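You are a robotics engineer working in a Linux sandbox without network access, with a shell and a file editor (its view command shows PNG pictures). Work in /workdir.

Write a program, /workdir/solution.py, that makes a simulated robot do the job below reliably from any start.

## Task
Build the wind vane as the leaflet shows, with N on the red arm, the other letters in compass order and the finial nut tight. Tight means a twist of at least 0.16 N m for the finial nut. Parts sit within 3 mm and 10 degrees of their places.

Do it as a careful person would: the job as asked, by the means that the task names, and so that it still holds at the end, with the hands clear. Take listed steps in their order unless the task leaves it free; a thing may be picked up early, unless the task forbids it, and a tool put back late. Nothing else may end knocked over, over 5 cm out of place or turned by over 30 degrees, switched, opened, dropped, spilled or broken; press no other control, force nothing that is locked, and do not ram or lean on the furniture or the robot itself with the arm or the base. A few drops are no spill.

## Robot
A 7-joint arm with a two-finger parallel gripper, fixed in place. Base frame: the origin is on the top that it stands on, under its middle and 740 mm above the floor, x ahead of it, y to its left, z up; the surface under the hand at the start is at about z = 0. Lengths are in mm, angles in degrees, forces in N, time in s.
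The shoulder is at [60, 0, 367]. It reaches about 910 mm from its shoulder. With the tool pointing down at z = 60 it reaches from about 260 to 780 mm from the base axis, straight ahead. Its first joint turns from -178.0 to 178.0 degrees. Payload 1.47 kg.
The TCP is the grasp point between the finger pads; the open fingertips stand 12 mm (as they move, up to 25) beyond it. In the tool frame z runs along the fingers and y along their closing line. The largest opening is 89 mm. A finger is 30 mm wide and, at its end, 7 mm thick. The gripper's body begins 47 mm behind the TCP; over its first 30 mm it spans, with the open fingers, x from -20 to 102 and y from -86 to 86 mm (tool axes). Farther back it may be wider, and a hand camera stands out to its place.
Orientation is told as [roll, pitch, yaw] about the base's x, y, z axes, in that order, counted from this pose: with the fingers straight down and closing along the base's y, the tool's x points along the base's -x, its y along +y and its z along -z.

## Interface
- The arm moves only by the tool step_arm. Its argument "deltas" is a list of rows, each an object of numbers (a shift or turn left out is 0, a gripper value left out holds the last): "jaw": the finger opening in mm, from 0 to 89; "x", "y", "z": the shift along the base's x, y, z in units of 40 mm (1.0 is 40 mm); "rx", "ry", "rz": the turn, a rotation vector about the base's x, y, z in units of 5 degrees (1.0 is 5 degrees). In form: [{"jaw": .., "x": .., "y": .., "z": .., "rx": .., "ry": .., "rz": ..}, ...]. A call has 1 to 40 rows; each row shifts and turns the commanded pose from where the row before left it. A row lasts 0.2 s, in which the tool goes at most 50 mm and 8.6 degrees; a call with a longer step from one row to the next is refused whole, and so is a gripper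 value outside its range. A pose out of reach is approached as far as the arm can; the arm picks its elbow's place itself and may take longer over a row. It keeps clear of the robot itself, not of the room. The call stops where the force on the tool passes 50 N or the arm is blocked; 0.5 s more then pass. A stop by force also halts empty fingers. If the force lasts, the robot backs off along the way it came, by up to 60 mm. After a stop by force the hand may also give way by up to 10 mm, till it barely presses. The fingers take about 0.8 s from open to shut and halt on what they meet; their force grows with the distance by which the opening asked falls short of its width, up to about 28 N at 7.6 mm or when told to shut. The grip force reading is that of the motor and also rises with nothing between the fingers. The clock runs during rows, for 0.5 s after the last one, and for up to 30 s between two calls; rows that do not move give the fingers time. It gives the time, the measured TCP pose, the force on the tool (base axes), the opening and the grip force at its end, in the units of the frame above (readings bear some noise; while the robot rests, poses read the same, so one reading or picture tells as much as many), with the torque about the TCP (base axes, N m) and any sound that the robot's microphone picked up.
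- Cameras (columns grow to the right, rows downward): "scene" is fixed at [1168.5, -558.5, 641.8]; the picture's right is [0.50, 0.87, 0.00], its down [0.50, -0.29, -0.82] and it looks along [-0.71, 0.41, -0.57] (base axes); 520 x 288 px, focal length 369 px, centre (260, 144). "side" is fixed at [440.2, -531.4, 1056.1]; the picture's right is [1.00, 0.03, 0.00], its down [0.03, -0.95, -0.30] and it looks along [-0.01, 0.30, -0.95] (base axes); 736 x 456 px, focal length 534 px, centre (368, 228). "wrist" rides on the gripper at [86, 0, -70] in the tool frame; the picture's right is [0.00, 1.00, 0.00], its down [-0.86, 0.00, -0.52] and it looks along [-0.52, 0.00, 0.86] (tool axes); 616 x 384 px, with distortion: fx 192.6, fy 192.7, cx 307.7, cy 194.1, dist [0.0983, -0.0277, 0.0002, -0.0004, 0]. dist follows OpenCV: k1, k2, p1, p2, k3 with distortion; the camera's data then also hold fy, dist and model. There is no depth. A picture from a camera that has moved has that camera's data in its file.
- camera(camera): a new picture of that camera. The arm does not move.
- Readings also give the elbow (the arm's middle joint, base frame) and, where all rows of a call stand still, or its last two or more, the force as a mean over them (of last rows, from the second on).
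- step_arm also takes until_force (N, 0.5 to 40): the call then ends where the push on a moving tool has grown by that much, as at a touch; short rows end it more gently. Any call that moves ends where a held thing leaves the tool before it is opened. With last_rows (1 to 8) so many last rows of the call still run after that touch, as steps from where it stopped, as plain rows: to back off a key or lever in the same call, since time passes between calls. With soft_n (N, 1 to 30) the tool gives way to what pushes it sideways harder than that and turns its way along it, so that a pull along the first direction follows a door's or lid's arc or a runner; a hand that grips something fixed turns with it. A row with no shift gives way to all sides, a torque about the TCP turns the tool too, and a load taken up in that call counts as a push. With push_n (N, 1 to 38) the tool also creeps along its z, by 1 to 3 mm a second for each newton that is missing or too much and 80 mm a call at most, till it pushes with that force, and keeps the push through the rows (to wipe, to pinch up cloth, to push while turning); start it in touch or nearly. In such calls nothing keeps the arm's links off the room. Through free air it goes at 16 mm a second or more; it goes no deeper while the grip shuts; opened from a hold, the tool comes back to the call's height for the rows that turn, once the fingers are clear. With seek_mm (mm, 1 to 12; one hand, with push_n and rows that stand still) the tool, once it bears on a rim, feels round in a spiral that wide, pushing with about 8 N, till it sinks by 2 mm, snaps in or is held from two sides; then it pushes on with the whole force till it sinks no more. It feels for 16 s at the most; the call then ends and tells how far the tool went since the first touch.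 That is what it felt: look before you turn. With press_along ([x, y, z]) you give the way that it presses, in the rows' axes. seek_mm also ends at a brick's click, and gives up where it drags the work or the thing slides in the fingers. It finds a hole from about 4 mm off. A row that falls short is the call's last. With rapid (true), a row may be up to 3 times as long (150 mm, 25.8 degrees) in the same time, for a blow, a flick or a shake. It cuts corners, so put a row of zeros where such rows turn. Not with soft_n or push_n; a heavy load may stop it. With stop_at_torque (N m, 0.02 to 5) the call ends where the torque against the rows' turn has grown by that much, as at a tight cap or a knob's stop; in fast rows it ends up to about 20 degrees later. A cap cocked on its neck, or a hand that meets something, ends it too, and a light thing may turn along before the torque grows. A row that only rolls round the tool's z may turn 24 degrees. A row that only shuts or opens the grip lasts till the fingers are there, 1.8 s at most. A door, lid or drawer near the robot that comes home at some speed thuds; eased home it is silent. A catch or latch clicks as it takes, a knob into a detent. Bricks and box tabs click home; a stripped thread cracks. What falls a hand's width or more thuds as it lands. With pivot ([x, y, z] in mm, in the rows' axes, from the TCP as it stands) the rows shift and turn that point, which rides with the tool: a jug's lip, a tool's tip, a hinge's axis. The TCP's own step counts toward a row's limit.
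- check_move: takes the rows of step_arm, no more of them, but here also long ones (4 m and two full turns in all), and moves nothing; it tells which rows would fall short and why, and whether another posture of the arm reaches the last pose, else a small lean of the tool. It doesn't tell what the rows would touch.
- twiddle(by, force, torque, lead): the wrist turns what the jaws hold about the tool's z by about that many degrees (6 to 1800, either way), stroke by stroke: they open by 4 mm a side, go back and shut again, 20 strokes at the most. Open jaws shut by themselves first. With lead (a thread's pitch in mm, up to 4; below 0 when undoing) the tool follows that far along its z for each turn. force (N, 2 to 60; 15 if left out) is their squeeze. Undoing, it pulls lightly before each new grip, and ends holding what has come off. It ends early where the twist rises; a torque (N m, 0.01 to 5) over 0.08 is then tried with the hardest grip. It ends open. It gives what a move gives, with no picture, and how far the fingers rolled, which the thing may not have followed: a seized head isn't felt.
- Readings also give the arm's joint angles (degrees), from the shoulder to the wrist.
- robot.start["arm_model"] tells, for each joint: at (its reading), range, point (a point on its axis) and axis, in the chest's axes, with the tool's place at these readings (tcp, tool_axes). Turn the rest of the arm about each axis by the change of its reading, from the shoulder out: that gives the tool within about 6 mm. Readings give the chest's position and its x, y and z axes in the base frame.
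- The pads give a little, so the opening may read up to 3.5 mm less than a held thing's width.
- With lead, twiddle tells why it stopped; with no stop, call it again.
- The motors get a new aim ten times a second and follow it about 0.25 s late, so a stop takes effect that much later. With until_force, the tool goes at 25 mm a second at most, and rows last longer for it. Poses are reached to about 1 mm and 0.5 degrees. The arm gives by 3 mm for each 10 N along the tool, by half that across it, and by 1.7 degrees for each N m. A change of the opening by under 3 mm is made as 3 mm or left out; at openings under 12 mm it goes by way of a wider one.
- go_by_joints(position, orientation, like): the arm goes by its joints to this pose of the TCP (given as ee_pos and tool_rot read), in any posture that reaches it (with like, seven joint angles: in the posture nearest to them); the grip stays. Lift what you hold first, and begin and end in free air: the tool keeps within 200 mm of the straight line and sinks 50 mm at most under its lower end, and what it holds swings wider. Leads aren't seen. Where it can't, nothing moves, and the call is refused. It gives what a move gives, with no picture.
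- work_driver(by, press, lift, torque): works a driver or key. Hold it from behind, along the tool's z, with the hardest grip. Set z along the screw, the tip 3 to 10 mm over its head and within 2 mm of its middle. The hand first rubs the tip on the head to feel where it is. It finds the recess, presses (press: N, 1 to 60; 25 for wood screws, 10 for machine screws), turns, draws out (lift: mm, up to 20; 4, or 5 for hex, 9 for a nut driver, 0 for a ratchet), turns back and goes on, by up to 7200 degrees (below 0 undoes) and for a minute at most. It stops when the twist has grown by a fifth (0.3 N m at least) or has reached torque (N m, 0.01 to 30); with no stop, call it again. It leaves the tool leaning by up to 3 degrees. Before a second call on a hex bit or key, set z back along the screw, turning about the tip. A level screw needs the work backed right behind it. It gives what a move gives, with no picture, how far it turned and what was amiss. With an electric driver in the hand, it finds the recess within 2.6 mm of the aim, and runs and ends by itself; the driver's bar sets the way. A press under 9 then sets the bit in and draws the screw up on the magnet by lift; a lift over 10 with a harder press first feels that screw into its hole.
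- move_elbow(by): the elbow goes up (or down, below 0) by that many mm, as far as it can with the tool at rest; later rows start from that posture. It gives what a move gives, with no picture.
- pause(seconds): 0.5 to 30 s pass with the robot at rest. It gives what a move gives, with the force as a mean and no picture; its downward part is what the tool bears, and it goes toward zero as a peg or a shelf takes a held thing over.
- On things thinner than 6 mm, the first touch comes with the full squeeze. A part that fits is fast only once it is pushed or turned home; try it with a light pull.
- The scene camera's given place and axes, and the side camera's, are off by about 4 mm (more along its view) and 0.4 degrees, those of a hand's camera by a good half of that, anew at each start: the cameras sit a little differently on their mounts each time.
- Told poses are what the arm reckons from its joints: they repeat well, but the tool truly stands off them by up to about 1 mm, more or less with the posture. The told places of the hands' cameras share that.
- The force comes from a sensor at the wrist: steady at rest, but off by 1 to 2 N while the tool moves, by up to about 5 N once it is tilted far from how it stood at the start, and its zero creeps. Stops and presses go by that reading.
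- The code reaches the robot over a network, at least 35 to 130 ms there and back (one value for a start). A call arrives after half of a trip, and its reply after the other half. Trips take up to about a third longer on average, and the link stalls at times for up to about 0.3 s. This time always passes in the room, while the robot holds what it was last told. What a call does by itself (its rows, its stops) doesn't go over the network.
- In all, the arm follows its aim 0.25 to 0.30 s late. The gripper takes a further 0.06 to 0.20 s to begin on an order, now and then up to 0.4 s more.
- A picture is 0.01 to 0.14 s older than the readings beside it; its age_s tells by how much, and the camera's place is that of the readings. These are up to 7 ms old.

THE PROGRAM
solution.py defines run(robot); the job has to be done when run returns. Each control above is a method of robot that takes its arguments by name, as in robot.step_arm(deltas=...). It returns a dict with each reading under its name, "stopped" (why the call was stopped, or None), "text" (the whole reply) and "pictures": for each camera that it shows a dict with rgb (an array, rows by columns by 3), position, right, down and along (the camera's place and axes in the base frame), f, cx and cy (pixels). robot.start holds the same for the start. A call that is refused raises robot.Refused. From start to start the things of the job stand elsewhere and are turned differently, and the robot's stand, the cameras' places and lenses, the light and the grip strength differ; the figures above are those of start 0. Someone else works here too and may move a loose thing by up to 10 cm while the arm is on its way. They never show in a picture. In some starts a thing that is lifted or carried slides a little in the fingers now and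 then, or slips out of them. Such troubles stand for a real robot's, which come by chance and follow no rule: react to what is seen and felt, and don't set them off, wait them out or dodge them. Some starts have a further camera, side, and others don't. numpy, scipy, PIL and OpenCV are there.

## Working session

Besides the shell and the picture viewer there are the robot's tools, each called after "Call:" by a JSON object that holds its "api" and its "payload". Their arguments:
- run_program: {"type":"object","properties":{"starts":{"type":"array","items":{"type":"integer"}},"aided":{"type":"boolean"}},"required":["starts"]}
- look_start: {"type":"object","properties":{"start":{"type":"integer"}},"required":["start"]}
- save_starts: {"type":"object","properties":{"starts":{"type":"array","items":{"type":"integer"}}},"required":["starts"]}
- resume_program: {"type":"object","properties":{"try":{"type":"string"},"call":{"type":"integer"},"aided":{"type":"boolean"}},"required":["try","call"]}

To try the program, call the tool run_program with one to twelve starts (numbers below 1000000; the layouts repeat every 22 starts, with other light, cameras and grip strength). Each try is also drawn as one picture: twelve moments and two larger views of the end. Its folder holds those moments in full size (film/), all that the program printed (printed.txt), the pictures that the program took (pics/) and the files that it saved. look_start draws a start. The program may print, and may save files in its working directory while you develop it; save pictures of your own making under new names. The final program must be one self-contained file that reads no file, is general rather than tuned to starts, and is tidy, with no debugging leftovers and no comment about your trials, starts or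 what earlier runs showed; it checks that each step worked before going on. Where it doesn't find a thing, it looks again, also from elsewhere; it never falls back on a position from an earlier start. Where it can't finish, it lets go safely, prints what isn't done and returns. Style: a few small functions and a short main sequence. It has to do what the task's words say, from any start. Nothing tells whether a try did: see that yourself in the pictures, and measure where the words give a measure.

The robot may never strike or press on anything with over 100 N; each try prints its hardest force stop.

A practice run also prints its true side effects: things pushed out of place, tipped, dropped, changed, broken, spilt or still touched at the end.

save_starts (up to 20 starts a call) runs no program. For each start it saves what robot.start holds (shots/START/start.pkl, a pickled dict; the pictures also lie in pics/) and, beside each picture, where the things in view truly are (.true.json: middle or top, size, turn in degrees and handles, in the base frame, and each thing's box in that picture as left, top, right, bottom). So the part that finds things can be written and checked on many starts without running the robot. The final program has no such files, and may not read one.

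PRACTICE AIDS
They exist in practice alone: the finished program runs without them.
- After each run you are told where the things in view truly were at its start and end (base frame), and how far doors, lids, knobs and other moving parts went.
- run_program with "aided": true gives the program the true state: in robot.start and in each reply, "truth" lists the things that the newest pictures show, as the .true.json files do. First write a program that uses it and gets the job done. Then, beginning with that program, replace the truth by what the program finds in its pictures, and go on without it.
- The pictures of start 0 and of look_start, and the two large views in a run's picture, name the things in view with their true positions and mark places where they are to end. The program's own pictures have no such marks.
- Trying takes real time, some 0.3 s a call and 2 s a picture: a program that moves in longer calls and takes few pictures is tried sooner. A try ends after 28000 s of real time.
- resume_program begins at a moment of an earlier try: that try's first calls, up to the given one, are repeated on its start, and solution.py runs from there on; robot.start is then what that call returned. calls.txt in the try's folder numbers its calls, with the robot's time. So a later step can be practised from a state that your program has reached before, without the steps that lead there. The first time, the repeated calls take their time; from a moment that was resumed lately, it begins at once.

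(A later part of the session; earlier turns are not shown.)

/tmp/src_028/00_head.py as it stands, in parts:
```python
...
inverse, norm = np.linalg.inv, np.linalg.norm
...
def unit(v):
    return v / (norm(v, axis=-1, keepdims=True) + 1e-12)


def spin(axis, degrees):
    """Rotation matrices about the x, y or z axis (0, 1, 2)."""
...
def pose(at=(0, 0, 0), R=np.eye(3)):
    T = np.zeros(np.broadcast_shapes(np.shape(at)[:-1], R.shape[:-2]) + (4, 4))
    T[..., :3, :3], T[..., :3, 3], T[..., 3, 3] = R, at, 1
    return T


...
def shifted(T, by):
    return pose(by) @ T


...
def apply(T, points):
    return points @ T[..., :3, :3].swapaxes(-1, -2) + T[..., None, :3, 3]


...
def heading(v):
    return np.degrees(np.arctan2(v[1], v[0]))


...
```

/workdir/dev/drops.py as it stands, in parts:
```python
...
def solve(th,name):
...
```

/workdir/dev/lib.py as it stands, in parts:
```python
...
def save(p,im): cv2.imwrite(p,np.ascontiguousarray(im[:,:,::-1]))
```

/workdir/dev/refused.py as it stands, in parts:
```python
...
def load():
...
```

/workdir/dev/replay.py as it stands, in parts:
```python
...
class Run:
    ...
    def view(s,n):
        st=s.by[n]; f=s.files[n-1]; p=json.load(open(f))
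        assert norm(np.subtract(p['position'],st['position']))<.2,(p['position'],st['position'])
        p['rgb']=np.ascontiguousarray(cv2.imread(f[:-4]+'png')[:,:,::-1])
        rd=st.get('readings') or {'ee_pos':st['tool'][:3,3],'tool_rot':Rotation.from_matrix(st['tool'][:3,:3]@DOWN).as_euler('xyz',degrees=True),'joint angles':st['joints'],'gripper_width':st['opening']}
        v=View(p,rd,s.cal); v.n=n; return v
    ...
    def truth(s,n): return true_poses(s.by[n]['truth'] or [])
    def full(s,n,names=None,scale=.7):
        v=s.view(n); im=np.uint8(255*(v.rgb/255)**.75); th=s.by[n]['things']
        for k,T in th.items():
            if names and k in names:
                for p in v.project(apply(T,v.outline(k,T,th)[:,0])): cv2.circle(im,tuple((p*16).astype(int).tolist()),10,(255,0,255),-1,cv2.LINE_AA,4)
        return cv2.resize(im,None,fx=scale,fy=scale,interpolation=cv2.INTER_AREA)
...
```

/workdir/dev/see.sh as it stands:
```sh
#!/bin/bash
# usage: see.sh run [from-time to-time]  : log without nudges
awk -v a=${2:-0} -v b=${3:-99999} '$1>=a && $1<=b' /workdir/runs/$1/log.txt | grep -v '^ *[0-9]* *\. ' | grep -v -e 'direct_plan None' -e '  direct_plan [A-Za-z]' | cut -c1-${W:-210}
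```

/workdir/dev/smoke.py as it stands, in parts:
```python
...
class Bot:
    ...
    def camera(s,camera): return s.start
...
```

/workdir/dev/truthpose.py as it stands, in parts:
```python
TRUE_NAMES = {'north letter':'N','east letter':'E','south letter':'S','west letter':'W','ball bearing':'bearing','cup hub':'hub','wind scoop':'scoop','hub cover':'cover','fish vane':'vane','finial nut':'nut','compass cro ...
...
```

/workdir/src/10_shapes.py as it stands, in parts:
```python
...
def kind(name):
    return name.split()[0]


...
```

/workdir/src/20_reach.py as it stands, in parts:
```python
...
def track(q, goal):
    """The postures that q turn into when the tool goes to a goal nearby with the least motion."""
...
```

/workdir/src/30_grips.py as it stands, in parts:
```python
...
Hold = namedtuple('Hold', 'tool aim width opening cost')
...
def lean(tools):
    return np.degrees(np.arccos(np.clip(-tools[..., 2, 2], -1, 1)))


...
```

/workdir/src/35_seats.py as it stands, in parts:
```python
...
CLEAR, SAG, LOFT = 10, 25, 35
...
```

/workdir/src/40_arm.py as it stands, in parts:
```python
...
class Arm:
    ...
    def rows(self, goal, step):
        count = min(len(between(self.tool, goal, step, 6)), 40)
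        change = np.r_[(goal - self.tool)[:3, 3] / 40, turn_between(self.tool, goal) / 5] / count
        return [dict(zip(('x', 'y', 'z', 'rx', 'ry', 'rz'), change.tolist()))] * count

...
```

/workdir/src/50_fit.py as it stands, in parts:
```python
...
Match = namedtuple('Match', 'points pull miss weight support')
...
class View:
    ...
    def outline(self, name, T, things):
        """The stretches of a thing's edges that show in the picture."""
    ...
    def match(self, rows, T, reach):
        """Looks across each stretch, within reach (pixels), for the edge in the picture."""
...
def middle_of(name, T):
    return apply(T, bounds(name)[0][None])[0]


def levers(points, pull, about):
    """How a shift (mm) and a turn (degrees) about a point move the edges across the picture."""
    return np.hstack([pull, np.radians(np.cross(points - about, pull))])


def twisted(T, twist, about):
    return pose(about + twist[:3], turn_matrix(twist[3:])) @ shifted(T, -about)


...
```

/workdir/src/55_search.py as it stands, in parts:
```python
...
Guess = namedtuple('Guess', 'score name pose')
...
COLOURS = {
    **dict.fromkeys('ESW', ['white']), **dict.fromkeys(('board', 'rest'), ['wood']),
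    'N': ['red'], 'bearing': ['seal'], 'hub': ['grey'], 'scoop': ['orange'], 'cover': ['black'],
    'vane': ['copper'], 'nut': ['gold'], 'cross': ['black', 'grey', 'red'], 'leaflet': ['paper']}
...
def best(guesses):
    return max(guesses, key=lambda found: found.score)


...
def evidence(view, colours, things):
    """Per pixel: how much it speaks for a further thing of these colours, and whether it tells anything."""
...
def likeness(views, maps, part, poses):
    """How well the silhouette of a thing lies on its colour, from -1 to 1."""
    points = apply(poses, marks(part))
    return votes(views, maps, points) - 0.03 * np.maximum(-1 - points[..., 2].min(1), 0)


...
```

View /workdir/runs/034_start63/film.png

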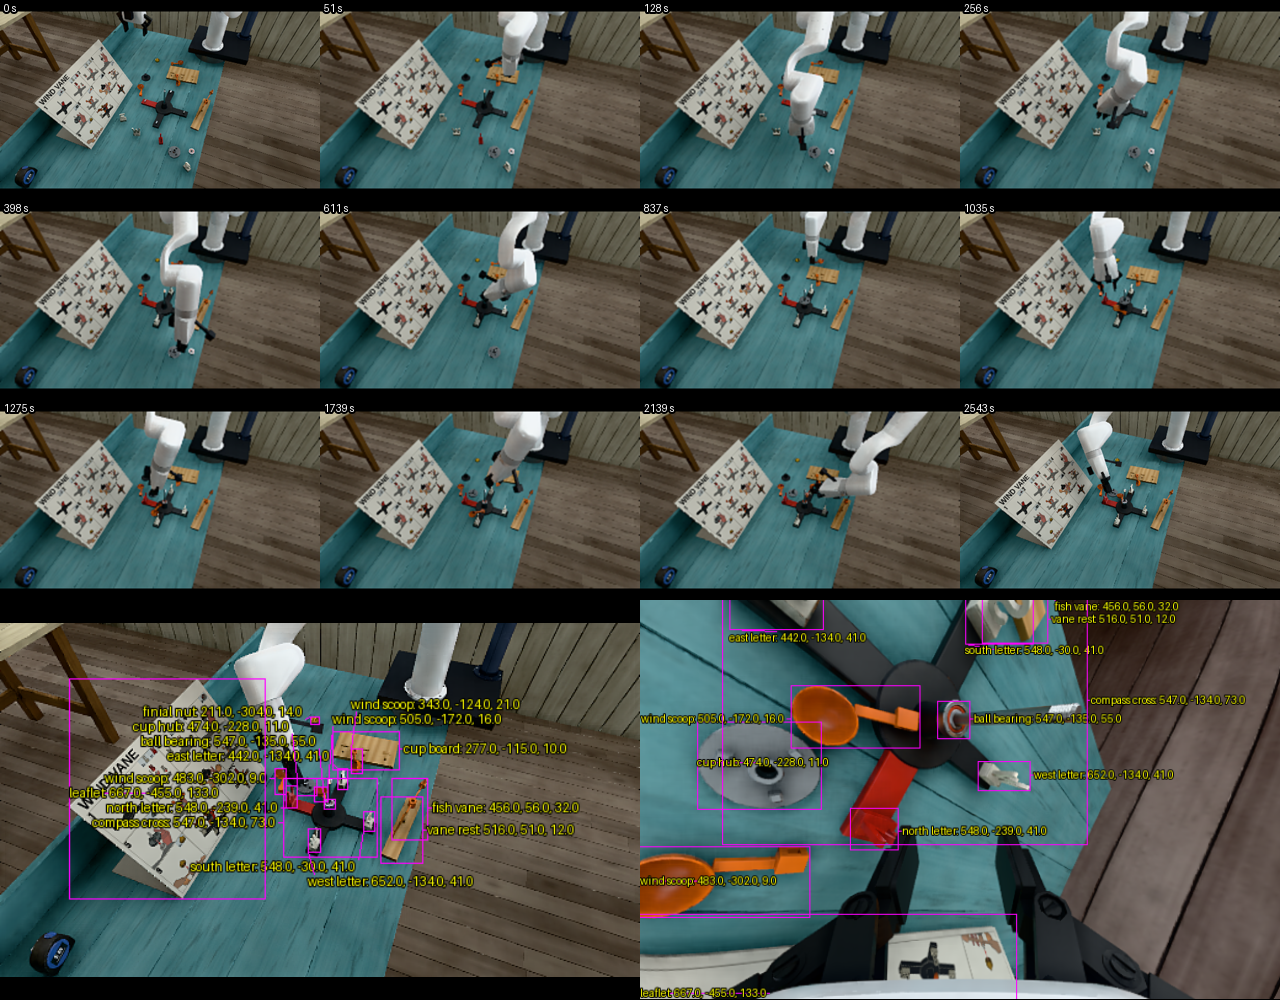

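```bash
cd /workdir && cat > dev/track.py <<'EOF'
# usage: track.py RUN 'true name' : the true place of a thing whenever it changed
import pickle,sys,numpy as np
S=pickle.load(open(f'/workdir/runs/{sys.argv[1]}/states.pkl','rb')); last=[]; prev=0
for s in S:
    for x in s.get('truth') or []:
        if x['name']==sys.argv[2]:
            v=np.r_[x['centre'],x['yaw'],x['tilt']]
            if not any(np.abs(v-l).max()<1.5 for l in last[-4:]): print(s['n'],'t%.0f (last seen %.0f)'%(s['clock'],prev),v.round(1)); last.append(v)
            prev=s['clock']
EOF
python dev/track.py 034_start63 'cup hub'; W=200 dev/see.sh 034_start63 1004 1260 | grep -v "fit cross" | head -60
```

```text
1 t5 (last seen 0) [759. -12.  11.  16.   0.]
69 t730 (last seen 712) [ 548. -134.  193. -180.    0.]
70 t786 (last seen 730) [ 547. -134.   71. -180.    0.]
99 t1132 (last seen 1116) [ 475. -227.   11.   36.    0.]
 1004    -> lower True 0s
 1004    turn_hub Hold(w36 c31 skew0)
 1004    release scoop 1 Hold(w36 c31 skew0)
 1008    confirm scoop 1
 1020     -> look views[83, 84] 1s
 1020     spin hub [-0.   0.2  0.2] err[-0.3 -1.  -0.5][0. 0.] yaw on cross 120
 1020     fit scoop 1 [83, 84] share 0.12 moved [-2.   1.  -0.2] [-0.7  0.8 -2.4] err[ -4.6   1.8 -49.5][-1.  1.  7.]
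 1037     -> look views[85, 86, 87] 1s
 1037     spin hub [ 0.1 -0.5 -1. ] err[-0.5 -0.7 -0.3][ 0. -1.] yaw on cross 119
 1037     fit scoop 1 [85, 86, 87] share 0.11 moved [-1.1  0.5 -0.5] [-1.6  3.5 -2. ] err[ -4.5   0.7 -49.3][-1.  3.  6.]
 1037     lose scoop 1
 1037    !! confirm it does not sit on its seat
 1037   !! slide_on it does not sit on its seat
 1050   -> look views[88, 89] 1s
 1050   spin hub [-0.   0.3  1. ] err[-0.5 -1.1 -0.3][0. 0.] yaw on cross 120
 1050  !! advance it does not sit on its seat
 1050  advance scoop 1
 1050   find_on_cross scoop 1
 1068    -> look views[90, 91] 1s
 1068    spin hub [-0.   0.2 -0.1] err[-0.4 -1.1 -0.6][0. 0.] yaw on cross 120
 1068   -> find_on_cross False 2s
 1068   find_again scoop 1
 1087    -> look views[92, 93, 94] 1s
 1087    -> search scoop 0.79 err[-0.1 -0.4  1.6][ -17. -176.    3.] scoop 0.79 err[-0.1 -0.4  1.6][ -17. -176.    3.] scoop 0.78 err[-0.1 -0.4  1.6][ -17. -175.    2.] 2s
 1087    discovered scoop 1 err[-0.1 -0.4  1.6][ -17. -176.    3.] |
 1087   -> find_again True 3s
 1087   inspect scoop 1
 1106    -> look views[95, 96, 97] 1s
 1106    -> search scoop 0.87 err[ 0.1 -0.5  1.5][ -18. -177.    3.] scoop 0.87 err[ 0.1 -0.5  1.5][ -18. -177.    3.] scoop 0.86 err[-0.  -0.3  1.2][ 20. 178.  -4.] 1s
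 1106   staging_plan scoop 1
 1106    -> direct_plan Plan(Hold(w36 c25 skew0) lean 70 at [ 531.1 -144.1   67.5] up [0. 0. 1.]) 1s
 1106   -> staging_plan Plan(Hold(w14 c48 skew0) lean 55 at [  86.2 -325.6   62.2] up [-0.9 -0.4  0. ]) 1s
 1106   grip scoop 1 Hold(w14 c48 skew0)
 1116    fit scoop 1 [98] share 0.68 moved [ 0.6 -0.2  0.1] [ 0.1 -0.3  0.1] err[ 0.8 -0.7  1.7][ -18. -176.    2.]
 1122    shut 13.6 F [-0.3 -1.2 -2. ] lean 58
 1125   set_down scoop 1 Plan(Hold(w14 c48 skew0) lean 55 at [  86.2 -325.6   62.2] up [-0.9 -0.4  0. ])
 1125    carry scoop 1 Plan(Hold(w14 c48 skew0) lean 55 at [  86.2 -325.6   62.2] up [-0.9 -0.4  0. ]) 0
 1132    INHAND scoop 1 99 lean 55 camup -0.8 nominal err[-3.  -1.7 -0.9][-54.  93.  -0.] used err[-0.1  0.3 -1. ][-51.  88.  -1.] w 13.6
 1134    lower 10
 1146    -> lower True 0s
 1146    release scoop 1 Hold(w14 c48 skew0)
 1150  advance scoop 1
 1150   inspect scoop 1
 1166    -> look views[100, 101, 102] 1s
 1166    -> search scoop 0.83 err[ 0. -0. -1.][-1.  2. -1.] scoop 0.79 err[-0.  -0.1 -1.3][-4. -1. -0.] scoop 0.73 err[-0.5  0.4  0. ][ 4.  6. -0.] 1s
 1166   -> direct_plan Plan(Hold(w36 c31 skew0) lean 60 at [ 562.2 -144.    67.4] up [-0. -0.  1.]) 1s
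 1166   grip scoop 1 Hold(w36 c31 skew0)
 1177    fit scoop 1 [103] share 0.57 moved [ 0.7 -2.1 -0.8] [0.7 0.3 0.2] err[ 0.8 -2.1 -1.8][-0.  2. -1.]
 1181    shut 35.6 F [-0.7  0.5  4.4] lean 29
 1184   slide_on scoop 1 Plan(Hold(w36 c31 skew0) lean 60 at [ 562.2 -144.    67.4] up [-0. -0.  1.])
 1184    carry scoop 1 Plan(Hold(w36 c31 skew0) lean 60 at [ 562.2 -144.    67.4] up [-0. -0.  1.]) 11.5
 1186      HOP refused [  19.1  -19.2 -123.6  150.5  156.5   19.5  -15.3] [  1.5   2.  -84.6 132.5 127.   37.8 -57.6]
 1194    INHAND scoop 1 104 lean 60 camup 0.9 nominal err[-0.7  1.  -2.5][-0.  0.  2.] used err[ 0.1  0.8 -2.5][-1. -0.  1.] w 35.6
 1194    fit hub [104] share 0.06 moved [-0.2  0.1  0.1] [0.  0.  0.1] err[71.6 92.  59.9][ 0. 24.]
 1198    lower 6
 1216    -> lower True 0s
 1216    turn_hub Hold(w36 c31 skew0)
 1216    release scoop 1 Hold(w36 c31 skew0)
 1220    confirm scoop 1
 1233     -> look views[105, 106] 1s
```

```bash
cd /workdir
cat dev/inhand.py; grep -h "INHAND scoop" runs/03[234]_*/log.txt | grep "w 3[0-9]" | grep -v "18[0-9]\.\|17[0-9]\.\| 90\.\|-90\." | sed 's/  */ /g' | awk '{print}' | cut -c1-140 | awk -F'nominal' '{split($2,a,"]"); split(a[2],b,"[ []+"); n=length(b); y=b[n]+0; if (y>2.5||y<-2.5) print}' | head -50
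```

```text
exec(open('/workdir/dev/replay.py').read())
from types import SimpleNamespace as NS
np.set_printoptions(precision=1,suppress=True,linewidth=200)
for run in sys.argv[1:]:
    R=Run(run)
    for st in R.states:
        if 'hold' not in st: continue
        name,hold,v=st['held'],Hold(*st['hold']),R.view(st['n']); t=time.time()
        sc=NS(arm=NS(tool=st['tool']),things=st['things']); T=st['tool']@seen_in_hand(sc,v,name,hold)
        th=R.truth(st['n']); nom=st['tool']@inverse(hold.tool)
        ks=[k for k in th if kind(k)==kind(name)]
        if not ks: print(run,st['n'],name,'no truth'); continue
        k=min(ks,key=lambda k:norm(middle_of(k,th[k])-middle_of(k,nom)))
        a,b=middle_of(k,nom)-middle_of(k,th[k]),middle_of(k,T)-middle_of(k,th[k])
        if norm(a)>3.5 or norm(b)>3.5 or gap(nom,T)[1]>5: print(run,st['n'],name,'nominal',a,'used',b,turn_between(nom,T),'%.1fs'%(time.time()-t))
 986 INHAND scoop 3 78 lean 30 camup -0.5 nominal err[ 0. -0.8 0.5][-0. -0. 4.] used err[-0.2 -0.1 1.1][-3. 2. 3.] w 35.6
 1098 INHAND scoop 2 88 lean 62 camup -0.8 nominal err[ 1.5 -1.5 -0.1][ -1. -21. 4.] used err[ 1.5 -0.1 -0.8][ 1. -20. 3.] w 31.6
 1029 INHAND scoop 2 81 lean 40 camup -0.6 nominal err[7.4 0.1 4.8][-0. -0. -9.] used err[7.2 1. 0.2][-0. -0. -9.] w 35.3
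 1194 INHAND scoop 2 103 lean 60 camup 0.9 nominal err[-1.1 0.5 -1.3][0. 0. 5.] used err[-0.4 1.1 -1.3][-1. -2. 1.] w 35.6
 1255 INHAND scoop 2 104 lean 60 camup 0.9 nominal err[-1.7 0.4 -1.5][0. 0. 6.] used err[-1.4 -0.1 -1.7][-1. -2. 5.] w 35.6
 1316 INHAND scoop 2 105 lean 60 camup 0.9 nominal err[-0.9 0.3 -2.2][0. 0. 6.] used err[-0.5 0.2 -2.4][-2. -2. 5.] w 35.6
 885 INHAND scoop 1 68 lean 60 camup 0.9 nominal err[-1.5 -1.8 -0.9][1. 0. 4.] used err[-1.2 -0.8 -1.1][-1. 5. 1.] w 35.6
 1254 INHAND scoop 2 104 lean 70 camup 0.9 nominal err[-0.1 -1.9 -0.3][-0. 0. 4.] used err[-1.3 -1.2 -0.4][-3. 1. 1.] w 35.6
 960 INHAND scoop 2 75 lean 60 camup 0.9 nominal err[-2.4 -1.2 -1. ][-0. 0. 11.] used err[-2.3 -0.2 -7.8][ 1. -0. 12.] w 34.7
 888 INHAND scoop 2 70 lean 70 camup 0.9 nominal err[0.9 3.6 0.8][0. 0. 3.] used err[ 0.2 2.3 -0.4][-1. -4. 1.] w 34.4
 1164 INHAND scoop 2 102 lean 60 camup 0.9 nominal err[ 1.4 -0.3 -0.9][0. 0. 6.] used err[ 1.3 1. -1.4][ 1. -0. 5.] w 35.5
 1240 INHAND scoop 2 103 lean 60 camup 0.9 nominal err[ 1.5 -0.4 -1.5][-0. 0. 6.] used err[ 1.4 1.1 -2. ][ 0. -1. 4.] w 35.5
 1314 INHAND scoop 2 104 lean 60 camup 0.9 nominal err[ 1.6 -0.6 -2.1][-0. 0. 6.] used err[ 1.2 0.9 -2.7][-0. -1. 5.] w 35.5
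 1648 INHAND scoop 3 133 lean 20 camup 0.3 nominal err[ 1.5 0.6 -0.5][ 0. -0. 3.] used err[ 1.2 0. -0.7][ 5. -1. 1.] w 35.5
 908 INHAND scoop 1 81 lean 60 camup 0.9 nominal err[-1.1 1. -1.5][-0. 0. 8.] used err[-1.2 -0.4 -1.9][ 1. -0. 5.] w 35.2
 986 INHAND scoop 1 82 lean 60 camup 0.9 nominal err[-1.9 0.5 -1.9][-0. -0. 9.] used err[-2.6 -1.2 -2.5][ 1. -1. 8.] w 35.2
 1354 INHAND scoop 1 121 lean 70 camup 0.9 nominal err[ 1.3 -1. -0.5][-0. -0. 4.] used err[ 0.7 -1.9 -0.6][-2. 0. 2.] w 35.6
 1496 INHAND scoop 1 138 lean 61 camup 0.8 nominal err[1.1 3.3 5. ][-0. 0. 7.] used err[1.7 2.9 5.2][-1. 1. 7.] w 33.2
 1640 INHAND scoop 1 155 lean 30 camup 0.5 nominal err[-2.3 -1. -0.8][-0. 0. 8.] used err[-2.1 -1.6 -0.8][-6. 1. 6.] w 35.6
 1996 INHAND scoop 1 194 lean 70 camup 0.9 nominal err[ 0.8 -0.3 -0.5][0. 0. 6.] used err[-0.2 0.1 -1.2][-0. -1. 6.] w 35.6
 2475 INHAND scoop 1 249 lean 60 camup 0.9 nominal err[ 0.8 -0.2 0. ][-0. 0. 4.] used err[ 0.9 -1.3 0.2][1. 2. 1.] w 35.6
```

```bash
cd /workdir && cat > /tmp/a.py <<'EOF'
exec(open('/workdir/dev/replay.py').read())
R=Run('034_start63')
ims=[R.full(n,['hub','scoop 1'],.55) for n in (81,97,98,99)]
save('/tmp/a.png',np.vstack([np.hstack(ims[:2]),np.hstack(ims[2:])]))
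EOF
python /tmp/a.py
```

```text
(no output)
```

View /tmp/a.png

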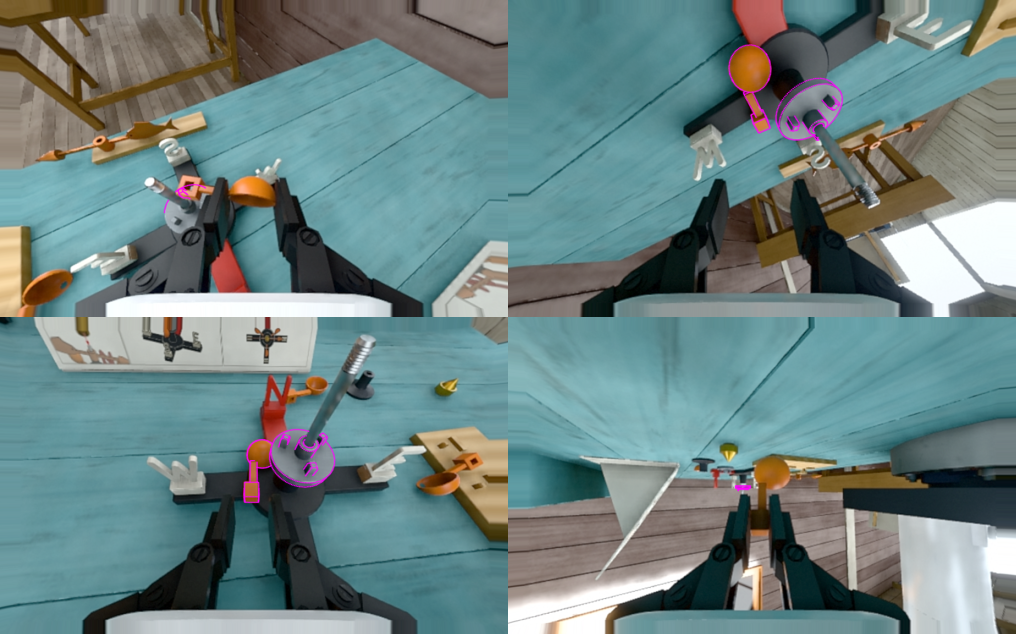

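```bash
cd /workdir && cat > dev/inhand_make.py <<'EOF'
# collects upright in-hand cases with truth into dev/inhand.pkl
exec(open('/workdir/dev/replay.py').read())
cases=[]
for d in sorted(glob.glob('/workdir/runs/03[1-9]_*')+glob.glob('/workdir/runs/04*')):
    run=os.path.basename(d)
    if not os.path.exists(d+'/states.pkl'): continue
    try: R=Run(run)
    except Exception: continue
    for st in R.states:
        if 'hold' not in st or not st['truth']: continue
        name,hold=st['held'],Hold(*st['hold']); nom=st['tool']@inverse(hold.tool)
        if nom[2,2]<.98 or norm(nom[:2,3]-st['things']['cross'][:2,3])>115: continue
        th=R.truth(st['n']); ks=[k for k in th if kind(k)==kind(name)]
        if not ks: continue
        k=min(ks,key=lambda k:norm(middle_of(k,th[k])-middle_of(k,nom)))
        if norm(middle_of(k,th[k])-middle_of(k,nom))>30 or th[k][2,2]<.9: continue
        tilt=min([t for t in st['truth'] if TRUE_NAMES.get(t['name'])==kind(name)],key=lambda t:norm(t['centre']-middle_of(k,nom)))['tilt']
        cases.append((run,st['n'],th[k],tilt))
pickle.dump(cases,open('/workdir/dev/inhand.pkl','wb')); print(len(cases))
EOF
cat > dev/inhand.py <<'EOF'
# usage: inhand.py scoop|other [file with variants]: error of seen_in_hand at the part's foot
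exec(open('/workdir/dev/replay.py').read())
from types import SimpleNamespace as NS
np.set_printoptions(precision=1,suppress=True,linewidth=200)
VARIANTS={'now':seen_in_hand}
if len(sys.argv)>2: exec(open(sys.argv[2]).read())
runs={}; rows=[]
for run,n,true,tilt in pickle.load(open('/workdir/dev/inhand.pkl','rb')):
    if run not in runs: runs={run:Run(run)}
    R=runs[run]; st=R.by[n]; name,hold=st['held'],Hold(*st['hold'])
    if (kind(name)=='scoop')!=(sys.argv[1]=='scoop'): continue
    v=R.view(n); sc=NS(arm=NS(tool=st['tool']),things=st['things'])
    def err(T):
        D=inverse(true)@T; yaw=heading(D[:3,0]) if kind(name) in 'scoop N E S W vane' else 0
        at=apply(D,np.array([[0,0,7.]]))[0]-7*Z
        return np.r_[at,(yaw+90)%180-90,np.degrees(np.arccos(T[2,2].clip(-1,1)))-tilt]
    rows.append((run[4:],n,name,lean(st['tool']),st['tool'][2,0],tilt,[err(st['tool']@inverse(hold.tool))]+[err(st['tool']@f(sc,v,name,hold)) for f in VARIANTS.values()]))
E=np.array([r[-1] for r in rows]); xy=norm(E[:,:,:2]-np.median(E[:,1:,:2],(0,1))*0,axis=2)
for k,label in enumerate(['nominal',*VARIANTS]):
    print('%-8s'%label,'mean',E[:,k].mean(0),'sd',E[:,k].std(0),'xy 50/75/90/100',np.percentile(xy[:,k],[50,75,90,100]),'>2.5:',(xy[:,k]>2.5).sum(),'of',len(xy))
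for r,x in zip(rows,xy):
    if x[-1]>3 : print(*r[:3],'lean %.0f up %.1f tilt %.0f'%r[3:6],r[6][0],r[6][-1])
EOF
cat > /tmp/v.py <<'EOF'
def fit_about(views, name, T, things, doubt, reach, axes, about):
    start, twist = T, np.zeros(6)
    scale = np.kron(np.eye(2), axes) / doubt
    stiffness = scale @ scale.T
    for turn, width in enumerate(np.geomspace(reach, 1.1, 9)):
        if turn % 3 == 0:
            outlines = [view.outline(name, T, things) for view in views]
        found = Match(*map(np.concatenate, zip(*[view.match(rows, T, width) for view, rows in zip(views, outlines)])))
        J, weight = levers(found.points, found.pull, about + twist[:3]), found.weight * found.support / (4 * width ** 2)
        twist += np.linalg.solve(J.T * weight @ J + stiffness, J.T * weight @ found.miss - stiffness @ twist)
        T = twisted(start, twist, about)
    return T, found.weight @ found.support / (found.support.sum() + 20) / views[0].clarity
def make(doubt, swings, handicap, keep=True, colour=.4):
  def f(scene, view, name, hold):
    tool, across = scene.arm.tool, scene.arm.tool[:3, 1]
    gripped, down = tool @ inverse(hold.tool), unit(across * across[2] - Z)
    sight = middle_of(name, gripped) - view.camera[:3, 3]
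    maps = [evidence(view, COLOURS[kind(name)], scene.things)]
    def fitted(T, third, doubt, handicap, about=None):
        aside = unit(np.cross(across, third))
        T, share = fit_about([view], name, T, scene.things, doubt, 5, np.column_stack([aside, across, np.cross(aside, across)]), middle_of(name,T) if about is None else about)
        return Guess(share + colour * likeness([view], maps, kind(name), T[None])[0] - handicap, name, T)
    guesses = [fitted(gripped, sight, (1.5, 0.5, 0.15, 1, 3, 1), 0)]*keep
    for sag in range(3, SAG + 8, 3):
        guesses.append(fitted(shifted(gripped, sag * down), down, (0.3, 0.5, 3, 1, 0.7, 1), 0.05))
    for sag, swing in product((0, 5, 10), (12, -12, 25, -25)):
        swung = shifted(tool, sag * down) @ pose(18 * Z, spin(1, swing)) @ pose(-18 * Z) @ inverse(hold.tool)
        guesses.append(fitted(swung, sight, (2, 0.5, 0.7, 1, 4, 1), 0.12))
    cup=apply(gripped,np.array([[51.7,-5.8,18.9]]))[0]
    for s in swings if hold.width>30 else ():
        guesses.append(fitted(twisted(gripped,np.r_[0,0,0,s*gripped[:3,2]],cup), sight, doubt, handicap, cup))
    return inverse(tool) @ best(guesses).pose
  return f
VARIANTS['a']=make((1.5,.5,.15,1,3,4),(0,-4,-8,-12,4,8),0)
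VARIANTS['b']=make((1,.5,.15,.3,3,4),(0,-4,-8,-12,4,8),0)
VARIANTS['c']=make((1,.5,.15,.3,1.5,4),(0,-4,-8,-12,4,8),0,False)
EOF
export OMP_NUM_THREADS=1; python dev/inhand_make.py; time python dev/inhand.py scoop /tmp/v.py
```

```text
259
nominal  mean [-0.5  0.1 -0.5  1.7 -2.5] sd [0.8 2.5 1.3 2.9 2.2] xy 50/75/90/100 [ 1.6  2.5  2.8 12. ] >2.5: 18 of 76
now      mean [-0.3  0.5 -1.   1.4 -0.4] sd [0.8 2.6 1.5 2.4 2.3] xy 50/75/90/100 [ 1.8  2.4  3.6 11.8] >2.5: 19 of 76
a        mean [-0.3  1.6 -0.9  0.2 -0.3] sd [0.9 2.1 1.3 2.1 2.2] xy 50/75/90/100 [ 1.7  2.2  3.5 11.8] >2.5: 13 of 76
b        mean [-0.3  1.6 -0.9  0.2 -0.3] sd [0.8 2.2 1.3 2.2 2.3] xy 50/75/90/100 [ 1.6  2.2  3.2 11.8] >2.5: 14 of 76
c        mean [-0.4  1.6 -0.9  0.1 -0.6] sd [0.9 2.2 1.3 2.3 2.2] xy 50/75/90/100 [ 1.7  2.2  3.5 11.8] >2.5: 16 of 76
start11 127 scoop 1 lean 39 up -0.6 tilt 7 [-0.1  4.6  1.9 -1.5 -6.3] [-0.2  5.3 -1.2 -0.4  3. ]
start16 105 scoop 3 lean 41 up -0.6 tilt 8 [ 0.4  2.1  1.4 -1.4 -7.5] [ 0.3  3.8  0.3 -0.8  2.7]
start2 81 scoop 2 lean 40 up -0.6 tilt 15 [  3.3  11.5   4.6  -8.9 -14.6] [  2.4  11.5  -0.   -8.6 -14.5]
start23 68 scoop 1 lean 59 up -0.9 tilt 2 [-1.1  1.2 -0.   0.2 -1.4] [-1.1  4.2  0.5 -3.1  0.8]
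start23 69 scoop 1 lean 60 up -0.9 tilt 1 [-1.1  1.3 -0.9  0.  -0.9] [-1.5  4.5  0.2 -3.3  1.3]
start23 70 scoop 1 lean 60 up -0.9 tilt 1 [-0.9  1.2 -0.5 -0.  -0.7] [-0.6  7.5  0.7 -7.3  2.9]
start23 78 scoop 1 lean 60 up -0.9 tilt 2 [-1.2  2.2  1.1 -1.1 -1.7] [-1.1  5.5  1.2 -4.8 -0.5]
start14 90 scoop 3 lean 30 up -0.5 tilt 7 [-0.5  2.6 -0.5 -0.6 -6.6] [-0.2  3.1 -0.7 -0.9 -5.2]
start53 73 scoop 1 lean 71 up 0.9 tilt 3 [-1.   2.3 -0.6  0.9 -2. ] [-1.3  3.  -0.4  0.4 -0.2]
start53 80 scoop 2 lean 50 up -0.8 tilt 0 [-0.1  0.2 -1.4  0.4  0.3] [  2.6  10.9  -0.8 -11.6   0.3]
real	3m31.851s
user	3m27.466s
sys	0m1.086s
```

```bash
cd /workdir
cp /tmp/v.py dev/v_inhand.py; python - <<'EOF'
s=open('/workdir/dev/inhand.py').read()
s=s.replace("rows.append((run[4:]","if os.environ.get('STEEP') and unit(true[:3,3]-v.camera[:3,3])[2]>-.6: continue\n    rows.append((run[4:]")
s+="pickle.dump(rows,open('/tmp/rows.pkl','wb'))\n"
open('/workdir/dev/inhand.py','w').write(s)
s=open('/workdir/dev/v_inhand.py').read()
s=s[:s.index("VARIANTS['a']")]+"VARIANTS['b']=make((1,.5,.15,.3,3,4),(0,-4,-8,-12,4,8),0)\n"
open('/workdir/dev/v_inhand.py','w').write(s)
EOF
export OMP_NUM_THREADS=1; STEEP=1 python dev/inhand.py scoop dev/v_inhand.py; python - <<'EOF'
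import pickle,numpy as np
np.set_printoptions(precision=1,suppress=True,linewidth=200)
rows=pickle.load(open('/tmp/rows.pkl','rb'))
for r in rows[::2]: print(r[0],r[1],'l%.0f u%.1f t%.0f'%r[3:6],r[6][0][[0,1,3]],r[6][-1])
EOF
```

```text
nominal  mean [-0.5 -0.5 -0.9  2.5 -2.1] sd [0.7 2.1 1.1 2.7 1.3] xy 50/75/90/100 [1.6 2.4 2.8 7.1] >2.5: 13 of 56
now      mean [-0.3 -0.1 -1.4  2.  -0.3] sd [0.8 2.3 1.6 2.2 1.2] xy 50/75/90/100 [1.7 2.3 3.5 6.8] >2.5: 14 of 56
b        mean [-0.3  0.8 -1.2  1.  -0.2] sd [0.8 1.1 1.2 0.6 1.1] xy 50/75/90/100 [1.5 1.9 2.2 3.3] >2.5: 3 of 56
start53 73 scoop 1 lean 71 up 0.9 tilt 3 [-1.   2.3 -0.6  0.9 -2. ] [-1.3  3.  -0.4  0.6  0.1]
start11 134 l20 u0.3 t2 [-0.1 -1.2  3.2] [-0.4 -0.5 -2.2  1.   0.6]
start12 64 l59 u0.9 t2 [ 0.5 -0.2  1.8] [ 0.6  0.1 -0.9  1.5  0.4]
start16 73 l59 u0.9 t1 [-0.8  1.2  0.6] [-0.5  1.3 -1.3  0.3  0.6]
start2 103 l59 u0.9 t5 [ 1.4  1.7 -0.4] [ 1.4  1.2 -1.8  0.7 -1. ]
start23 85 l70 u0.9 t2 [-0.4 -0.2  1.1] [-0.5 -0.3 -2.3  0.8 -0.4]
start24 86 l60 u0.9 t1 [-1.4  2.2  0.5] [-0.5  2.1 -0.9  0.9  0.6]
start5 63 l70 u0.9 t2 [-0.2  1.5  0.4] [ 0.   1.6 -0.9  0.6 -0.7]
start14 76 l71 u0.9 t1 [-1.9  1.3  0.8] [-1.8  1.9 -0.6  0.9  0.3]
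start4 90 l60 u0.9 t2 [-1.1  1.7  0.2] [-1.2  1.2 -2.   1.4 -0.1]
start4 103 l60 u0.9 t2 [-0.6 -2.1  5.4] [-0.1  0.5 -2.5  1.1  0.3]
start4 105 l60 u0.9 t2 [-0.5 -2.5  5.8] [ 0.2  1.7 -3.6  0.5  0.1]
start4 120 l20 u0.3 t2 [-1.6 -0.   1. ] [-1.1  0.1 -1.3  0.8 -0.8]
start50 68 l60 u0.9 t5 [-1.1 -0.3  3.9] [-0.6  1.7 -1.1  1.1  0.2]
start44 92 l70 u0.9 t4 [ 0.7  1.3 -0.2] [ 0.6  2.1 -2.2  0.6  1. ]
start44 111 l12 u0.0 t3 [-1.2  0.2  0.1] [-0.8 -0.3 -1.8  1.6 -1.1]
start52 75 l60 u0.9 t6 [-1.3 -4.3 11. ] [-0.9  0.1 -0.5  4.1 -4.4]
start53 73 l71 u0.9 t3 [-1.   2.3  0.9] [-1.3  3.  -0.4  0.6  0.1]
start54 70 l70 u0.9 t2 [-2.   1.7  2.5] [-0.8  1.4 -2.3  1.4  2.3]
start57 93 l60 u0.9 t2 [ 0.2 -0.1  2. ] [ 0.5  0.1 -0.9  1.3  0.5]
start59 64 l60 u0.9 t2 [0.1 0.2 0.4] [ 1.  -0.3 -1.8  0.9 -1.1]
start61 84 l70 u0.9 t4 [-0.   0.6  0.4] [ 0.   1.8 -2.2  1.   0. ]
start61 103 l60 u0.9 t3 [-1.  -2.4  5.6] [-1.4  0.6 -0.4  0.5 -1. ]
start61 126 l70 u0.9 t1 [ 0.2 -0.5  1.1] [ 0.  -0.2 -1.2  1.3 -0.2]
start63 81 l60 u0.9 t2 [-0.9 -4.3  8.1] [-0.2  0.8 -1.2  0.9 -0.8]
start63 104 l60 u0.9 t1 [-1.  -0.6  1.9] [-0.2  0.1 -3.5  1.2  0.6]
start63 138 l61 u0.8 t5 [ 0.4 -7.1  6.8] [ 0.5 -1.3  4.1  1.9 -2.6]
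start63 177 l72 u0.9 t4 [ 0.4  1.6 -0.2] [-0.1  2.1 -2.3 -0.1  1.4]
start63 211 l60 u0.9 t2 [-0.7  0.6  0.8] [-0.4  1.4  0.1  0.7  0.5]
```

```bash
cd /workdir && grep -n "advance scoop 3" runs/034_start52/log.txt | head -3; python dev/track.py 034_start52 'wind scoop' | awk '{print}' | tail -8; t=$(grep "advance scoop 3" runs/034_start52/log.txt | head -1 | awk '{print $1}'); W=200 dev/see.sh 034_start52 $t $((t+150)) | grep -v "fit cross" | head -50
```

```text
628: 1331  advance scoop 3
655: 1386  advance scoop 3
678: 1434  advance scoop 3
98 t1202 (last seen 1202) [468. 165.  84. -50.   5.]
102 t1229 (last seen 1217) [ 370. -103.   47.  149.   89.]
103 t1255 (last seen 1229) [ 371. -103.    9.  148.   90.]
103 t1255 (last seen 1255) [729. 410.   9. -44.  90.]
107 t1285 (last seen 1270) [ 387.  191.  132. -169.    4.]
107 t1285 (last seen 1285) [468. 165.  84. -50.   5.]
108 t1324 (last seen 1285) [ 387.  192.   84. -171.    5.]
114 t1376 (last seen 1376) [795. 399.   8. -42. 153.]
 1331     -> look views[108, 109] 1s
 1331     spin hub [ 0.   0.  -2.9] err[-0.3  0.4  0.3][0. 0.] yaw on cross -126
 1331     fit scoop 2 [108, 109] share 0.70 moved [ 0.2 -0.2 -2.5] [ 0.5 -4.3  0.7] err[-0.   0.3  0. ][ 0. -4.  1.]
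 1331  advance scoop 3
 1331   inspect scoop 3
 1350    -> look views[110, 111, 112] 3s
 1350    -> search scoop 0.90 err[-1.   0.3 -1.4][-2.  4.  0.] scoop 0.88 err[-0.7  0.3 -1.2][ 3.  2. -1.] scoop 0.58 err[-1.7 -2.7 -1.3][-25.  16.  -5.] 1s
 1350   staging_plan scoop 3
 1350    -> direct_plan Plan(Hold(w36 c31 skew0) lean 60 at [441.1 219.2  68.3] up [-0. -0.  1.]) 0s
 1350   -> staging_plan Plan(Hold(w36 c24 skew0) lean 30 at [ 407.2 -101.6   12.1] up [ 0. -1.  0.]) 2s
 1350   grip scoop 3 Hold(w36 c24 skew0)
 1357    fit scoop 3 [113] share 0.66 moved [0.  0.4 0.3] [-1.4 -0.3  0.7] err[-0.7  0.5 -0.5][ 0.  1. -0.]
 1362    shut 35.6 F [ 0.1  0.2 -0.6] lean 30
 1365   set_down scoop 3 Plan(Hold(w36 c24 skew0) lean 30 at [ 407.2 -101.6   12.1] up [ 0. -1.  0.])
 1365    carry scoop 3 Plan(Hold(w36 c24 skew0) lean 30 at [ 407.2 -101.6   12.1] up [ 0. -1.  0.]) 0
 1370      STOP the held thing left the tool; the commanded pose is now the measured one [724.9 385.8 132.7] [ 1.4 -1.2  0.2] 0.0
 1370     !! travel the held thing left the tool; the commanded pose is now the measured one
 1370    !! carry the held thing left the tool; the commanded pose is now the measured one
 1370   !! set_down the held thing left the tool; the commanded pose is now the measured one
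 1370   let_go scoop 3 Hold(w36 c24 skew0)
 1372    lose scoop 3
 1386   -> look views[114, 115] 2s
 1386   spin hub [-0.  -0.2  2.5] err[-0.3  0.4  0.2][0. 3.] yaw on cross -123
 1386  !! advance the held thing left the tool; the commanded pose is now the measured one
 1386  advance scoop 3
 1386   find_on_cross scoop 3
 1402    -> look views[116, 117] 1s
 1402    spin hub [ 0.1  0.2 -0.7] err[ 0.   0.3 -0.1][0. 2.] yaw on cross -124
 1402   -> find_on_cross False 2s
 1402   find_again scoop 3
 1420    -> look views[118, 119, 120] 3s
 1420    -> search scoop 0.86 err[-0.4  0.1  0.7][-37.  51. -26.] scoop 0.86 err[-0.4  0.2  0.7][-37.  51. -26.] scoop 0.84 err[-0.3  0.4  0.7][-36.  51. -25.] 2s
 1420    discovered scoop 3 err[-0.4  0.1  0.7][-37.  51. -26.] |
 1420   -> find_again True 5s
 1420   inspect scoop 3
 1434    -> look views[121, 122, 123] 2s
 1434    -> search scoop 0.86 err[-0.1  0.1  0.1][-37.  52. -26.] scoop 0.55 err[ 1.6  3.9 -0.1][ -8.  38. -13.] scoop 0.52 err[ 2.4  4.9 -0.3][ -0.  32. -10.] 1s
 1434   staging_plan scoop 3
 1434   -> staging_plan None 0s
 1434   staging_plan scoop 3
 1434   -> staging_plan None 0s
 1434   staging_plan scoop 3 None
 1434   -> staging_plan None 0s
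 1434  !! advance the hand cannot get at it
 1434  advance scoop 3
 1434   inspect scoop 3
 1451    -> look views[124, 125, 126] 2s
 1451    -> search scoop 0.88 err[ 0.1  0.2 -0.1][-36.  51. -25.] scoop 0.88 err[ 0.1  0.2 -0.1][-36.  51. -25.] scoop 0.51 err[-1.8 -2.3  3.4][-68.  62. -34.] 1s
 1451   staging_plan scoop 3
 1451   -> staging_plan None 0s
```

```bash
cd /workdir && grep "fit cross" runs/034_start61/log.txt | awk '{print}' | sed 's/  */ /g' | awk -F'moved' '{split($2,a,"]"); gsub(/[\[]/,"",a[1]); gsub(/[\[]/,"",a[2]); split(a[1],p," "); split(a[2],q," "); if (p[1]^2+p[2]^2>4 || q[3]^2>1) print}' | cut -c1-150; python dev/track.py 034_start61 'compass cross'; grep -n "follow_cross\|!!" runs/034_start61/log.txt | cut -c1-120
```

```text
 2211 fit cross [155, 156] share 0.28 moved [-1. 2.7 -0.4] [-0. -0. -2.3] err[-0.8 -1.6 -0.2][0. 0. 3.]
2 t8 (last seen 0) [399. 166.  73.  45.   0.]
155 t2203 (last seen 1952) [398. 170.  73.  39.   0.]
145:  376     !! travel the held thing left the tool; the commanded pose is now the measured one
146:  376    !! carry the held thing left the tool; the commanded pose is now the measured one
147:  376   !! slide_on the held thing left the tool; the commanded pose is now the measured one
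154:  397  !! advance the held thing left the tool; the commanded pose is now the measured one
477: 1072     !! travel the held thing left the tool; the commanded pose is now the measured one
478: 1072    !! carry the held thing left the tool; the commanded pose is now the measured one
479: 1072   !! slide_on the held thing left the tool; the commanded pose is now the measured one
487: 1086  !! advance the held thing left the tool; the commanded pose is now the measured one
654: 1403    !! confirm it does not sit on its seat
655: 1403   !! slide_on it does not sit on its seat
659: 1413  !! advance it does not sit on its seat
922: 2211      follow_cross
```

```bash
cd /workdir && awk '$1>=1990' runs/034_start61/log.txt | cut -c1-230 | grep -v "^ *[0-9]* *\. " | head -40; for r in runs/03[34]_*; do echo $r $(grep -a "twiddle\|STOP.*torque" $r/log.txt | tail -2 | sed 's/  */ /g' | cut -c1-150); done
```

```text
 1992     twiddle 360.0 [398.8 163.9 167.9] [-1.  -0.7 -0.1]
 2018     twiddle 360.0 [388.5 163.5 162.8] [-0.9 -0.8 -0.1]
 2022     STOP stopped in row 16: the arm was blocked (upper arm on something outside); the commanded pose is now the measured one [391.5 166.9 162.5] [-0.6 -0.9 -0.1] 42.0
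 2029     STOP the arm was blocked (upper arm on something outside); the commanded pose is now the measured one [389.4 169.5 164.5] [-1.  -1.1  0.1] 41.5
 2029     twiddle 0.0 [389.4 169.5 164.5] [-1.  -1.1  0.1]
 2045     STOP the arm was blocked; the commanded pose is now the measured one [395.3 159.6 161.3] [-0.8 -1.4 -0.2] 42.0
 2045     twiddle 128.0 [395.3 159.6 161.3] [-0.8 -1.4 -0.2]
 2084     twiddle 360.0 [394.9 163.6 160.5] [-1.1 -0.9 -0.3]
 2123     twiddle 360.0 [391.  175.8 159.8] [-1.1 -0.9 -0.3]
 2125     STOP stopped in row 5: the force on the tool changed by as much as was asked; the commanded pose now lies on the row's line, as far along as the tool got [395.4 170.2 161. ] [-1.2 -0.9 -0.4] 41.5
 2158     twiddle 360.0 [396.5 174.4 159.5] [-0.9 -0.5 -0.3]
 2195     STOP the twist at the wrist rose to the torque asked for [398.4 170.4 160.2] [-1.1 -0.7 -0.5] 41.5
 2195     twiddle 244.0 [398.4 170.4 160.2] [-1.1 -0.7 -0.5]
 2195     release nut Hold(w28 c2 skew0)
 2198     confirm nut
 2211      -> look views[155, 156] 1s
 2211      fit cross [155, 156] share 0.28 moved [-1.   2.7 -0.4] [-0.  -0.  -2.3] err[-0.8 -1.6 -0.2][0. 0. 3.]
 2211      follow_cross
 2228       -> look views[157, 158, 159] 2s
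 2228       -> search cross 0.62 err[0.6 0.2 0.4][-0. -0.  0.] cross 0.62 err[0.6 0.2 0.4][-0. -0.  0.] 1s
 2228      spin hub [ 0.  -0.1  0. ] err[ 0.5 -0.3  0.1][ 0. -2.] yaw on cross -123
 2228      spin vane [-0.1 -0.2 -0. ] err[2.3 0.9 0.3][ 1. -0. -0.] yaw on cross -0
 2228      fit nut [155, 156] share 0.62 moved [-0.1 -0.3  0.6] [-0.4 -0.4  0.2] err[ 0.4 -0.   1.2]1.0
 2250  -> look views[160, 161, 162, 163] 3s
 2250  END cpu 267
runs/033_start14 1557 STOP the twist at the wrist rose to the torque asked for [549.7 -34.4 160.4] [ 0. -0.3 0.4] 41.6 1557 twiddle 350.0 [549.7 -34.4 160.4] [ 0. -0.3 0.4]
runs/033_start4 2040 STOP the twist at the wrist rose to the torque asked for [484.8 292.4 159.4] [ 0.8 0.7 -1. ] 42.9 2040 twiddle 321.0 [484.8 292.4 159.4] [ 0.8 0.7 -1. ]
runs/033_start47 1531 STOP the twist at the wrist rose to the torque asked for [ 548.6 -134.9 159.4] [ 0.1 -1.1 -1.3] 42.9 1531 twiddle 341.0 [ 548.6 -134.9 159.4] [ 0.1 -1.1 -1.3]
runs/033_start50 1651 STOP the twist at the wrist rose to the torque asked for [ 342.9 -222.4 162.5] [ 0. -0.3 -0.3] 42.1 1651 twiddle 40.0 [ 342.9 -222.4 162.5] [ 0. -0.3 -0.3]
runs/034_start44 1903 STOP the twist at the wrist rose to the torque asked for [ 447.7 -116.5 160.2] [0.5 0.6 0.2] 41.6 1903 twiddle 312.0 [ 447.7 -116.5 160.2] [0.5 0.6 0.2]
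runs/034_start52
runs/034_start53 1465 STOP the twist at the wrist rose to the torque asked for [548.9 -36. 160. ] [-0.1 -1.1 0.4] 41.6 1465 twiddle 300.0 [548.9 -36. 160. ] [-0.1 -1.1 0.4]
runs/034_start54 1579 STOP the twist at the wrist rose to the torque asked for [434.9 132.3 159.9] [-0.4 0.1 0.4] 42.8 1579 twiddle 340.0 [434.9 132.3 159.9] [-0.4 0.1 0.4]
runs/034_start57 1858 STOP the twist at the wrist rose to the torque asked for [550.5 165.6 161.7] [-0.3 -0.8 0. ] 41.6 1858 twiddle 331.0 [550.5 165.6 161.7] [-0.3 -0.8 0. ]
runs/034_start59 1488 STOP the twist at the wrist rose to the torque asked for [550.4 -35.2 160.3] [ 1.2 -0.2 -0.3] 42.9 1488 twiddle 340.0 [550.4 -35.2 160.3] [ 1.2 -0.2 -0.3]
runs/034_start61 2195 STOP the twist at the wrist rose to the torque asked for [398.4 170.4 160.2] [-1.1 -0.7 -0.5] 41.5 2195 twiddle 244.0 [398.4 170.4 160.2] [-1.1 -0.7 -0.5]
runs/034_start63
```

```bash
cd /workdir; ls runs | head -60; grep -a "twiddle" runs/034_start61/calls.txt | head -8
```

```text
003_start0
004_start0
005_start0
006_start4
007_start23
008_start23
009_start23
010_start0
010_start1
010_start2
010_start3
010_start4
010_start5
011_start12
011_start20
011_start5
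011_start7
012_start12
013_start12
014_start12
015_start12
016_start12
017_start12
018_start0
019_start18
019_start20
019_start5
019_start7
020_start18
021_start12
021_start18
021_start5
021_start7
022_start22
022_start24
022_start26
022_start33
023_start22
023_start24
023_start26
023_start32
023_start33
023_start38
023_start39
023_start41
024_start0
024_start12
024_start18
024_start5
025_start18
026_start11
026_start18
026_start2
026_start4
027_start11
027_start2
027_start4
027_start7
028_start11
028_start2
1179 1992.0 s twiddle
1181 2018.0 s twiddle
1183 2029.4 s twiddle
1185 2044.9 s twiddle
1187 2084.3 s twiddle
1189 2123.0 s twiddle
1191 2158.1 s twiddle
1193 2195.2 s twiddle
```

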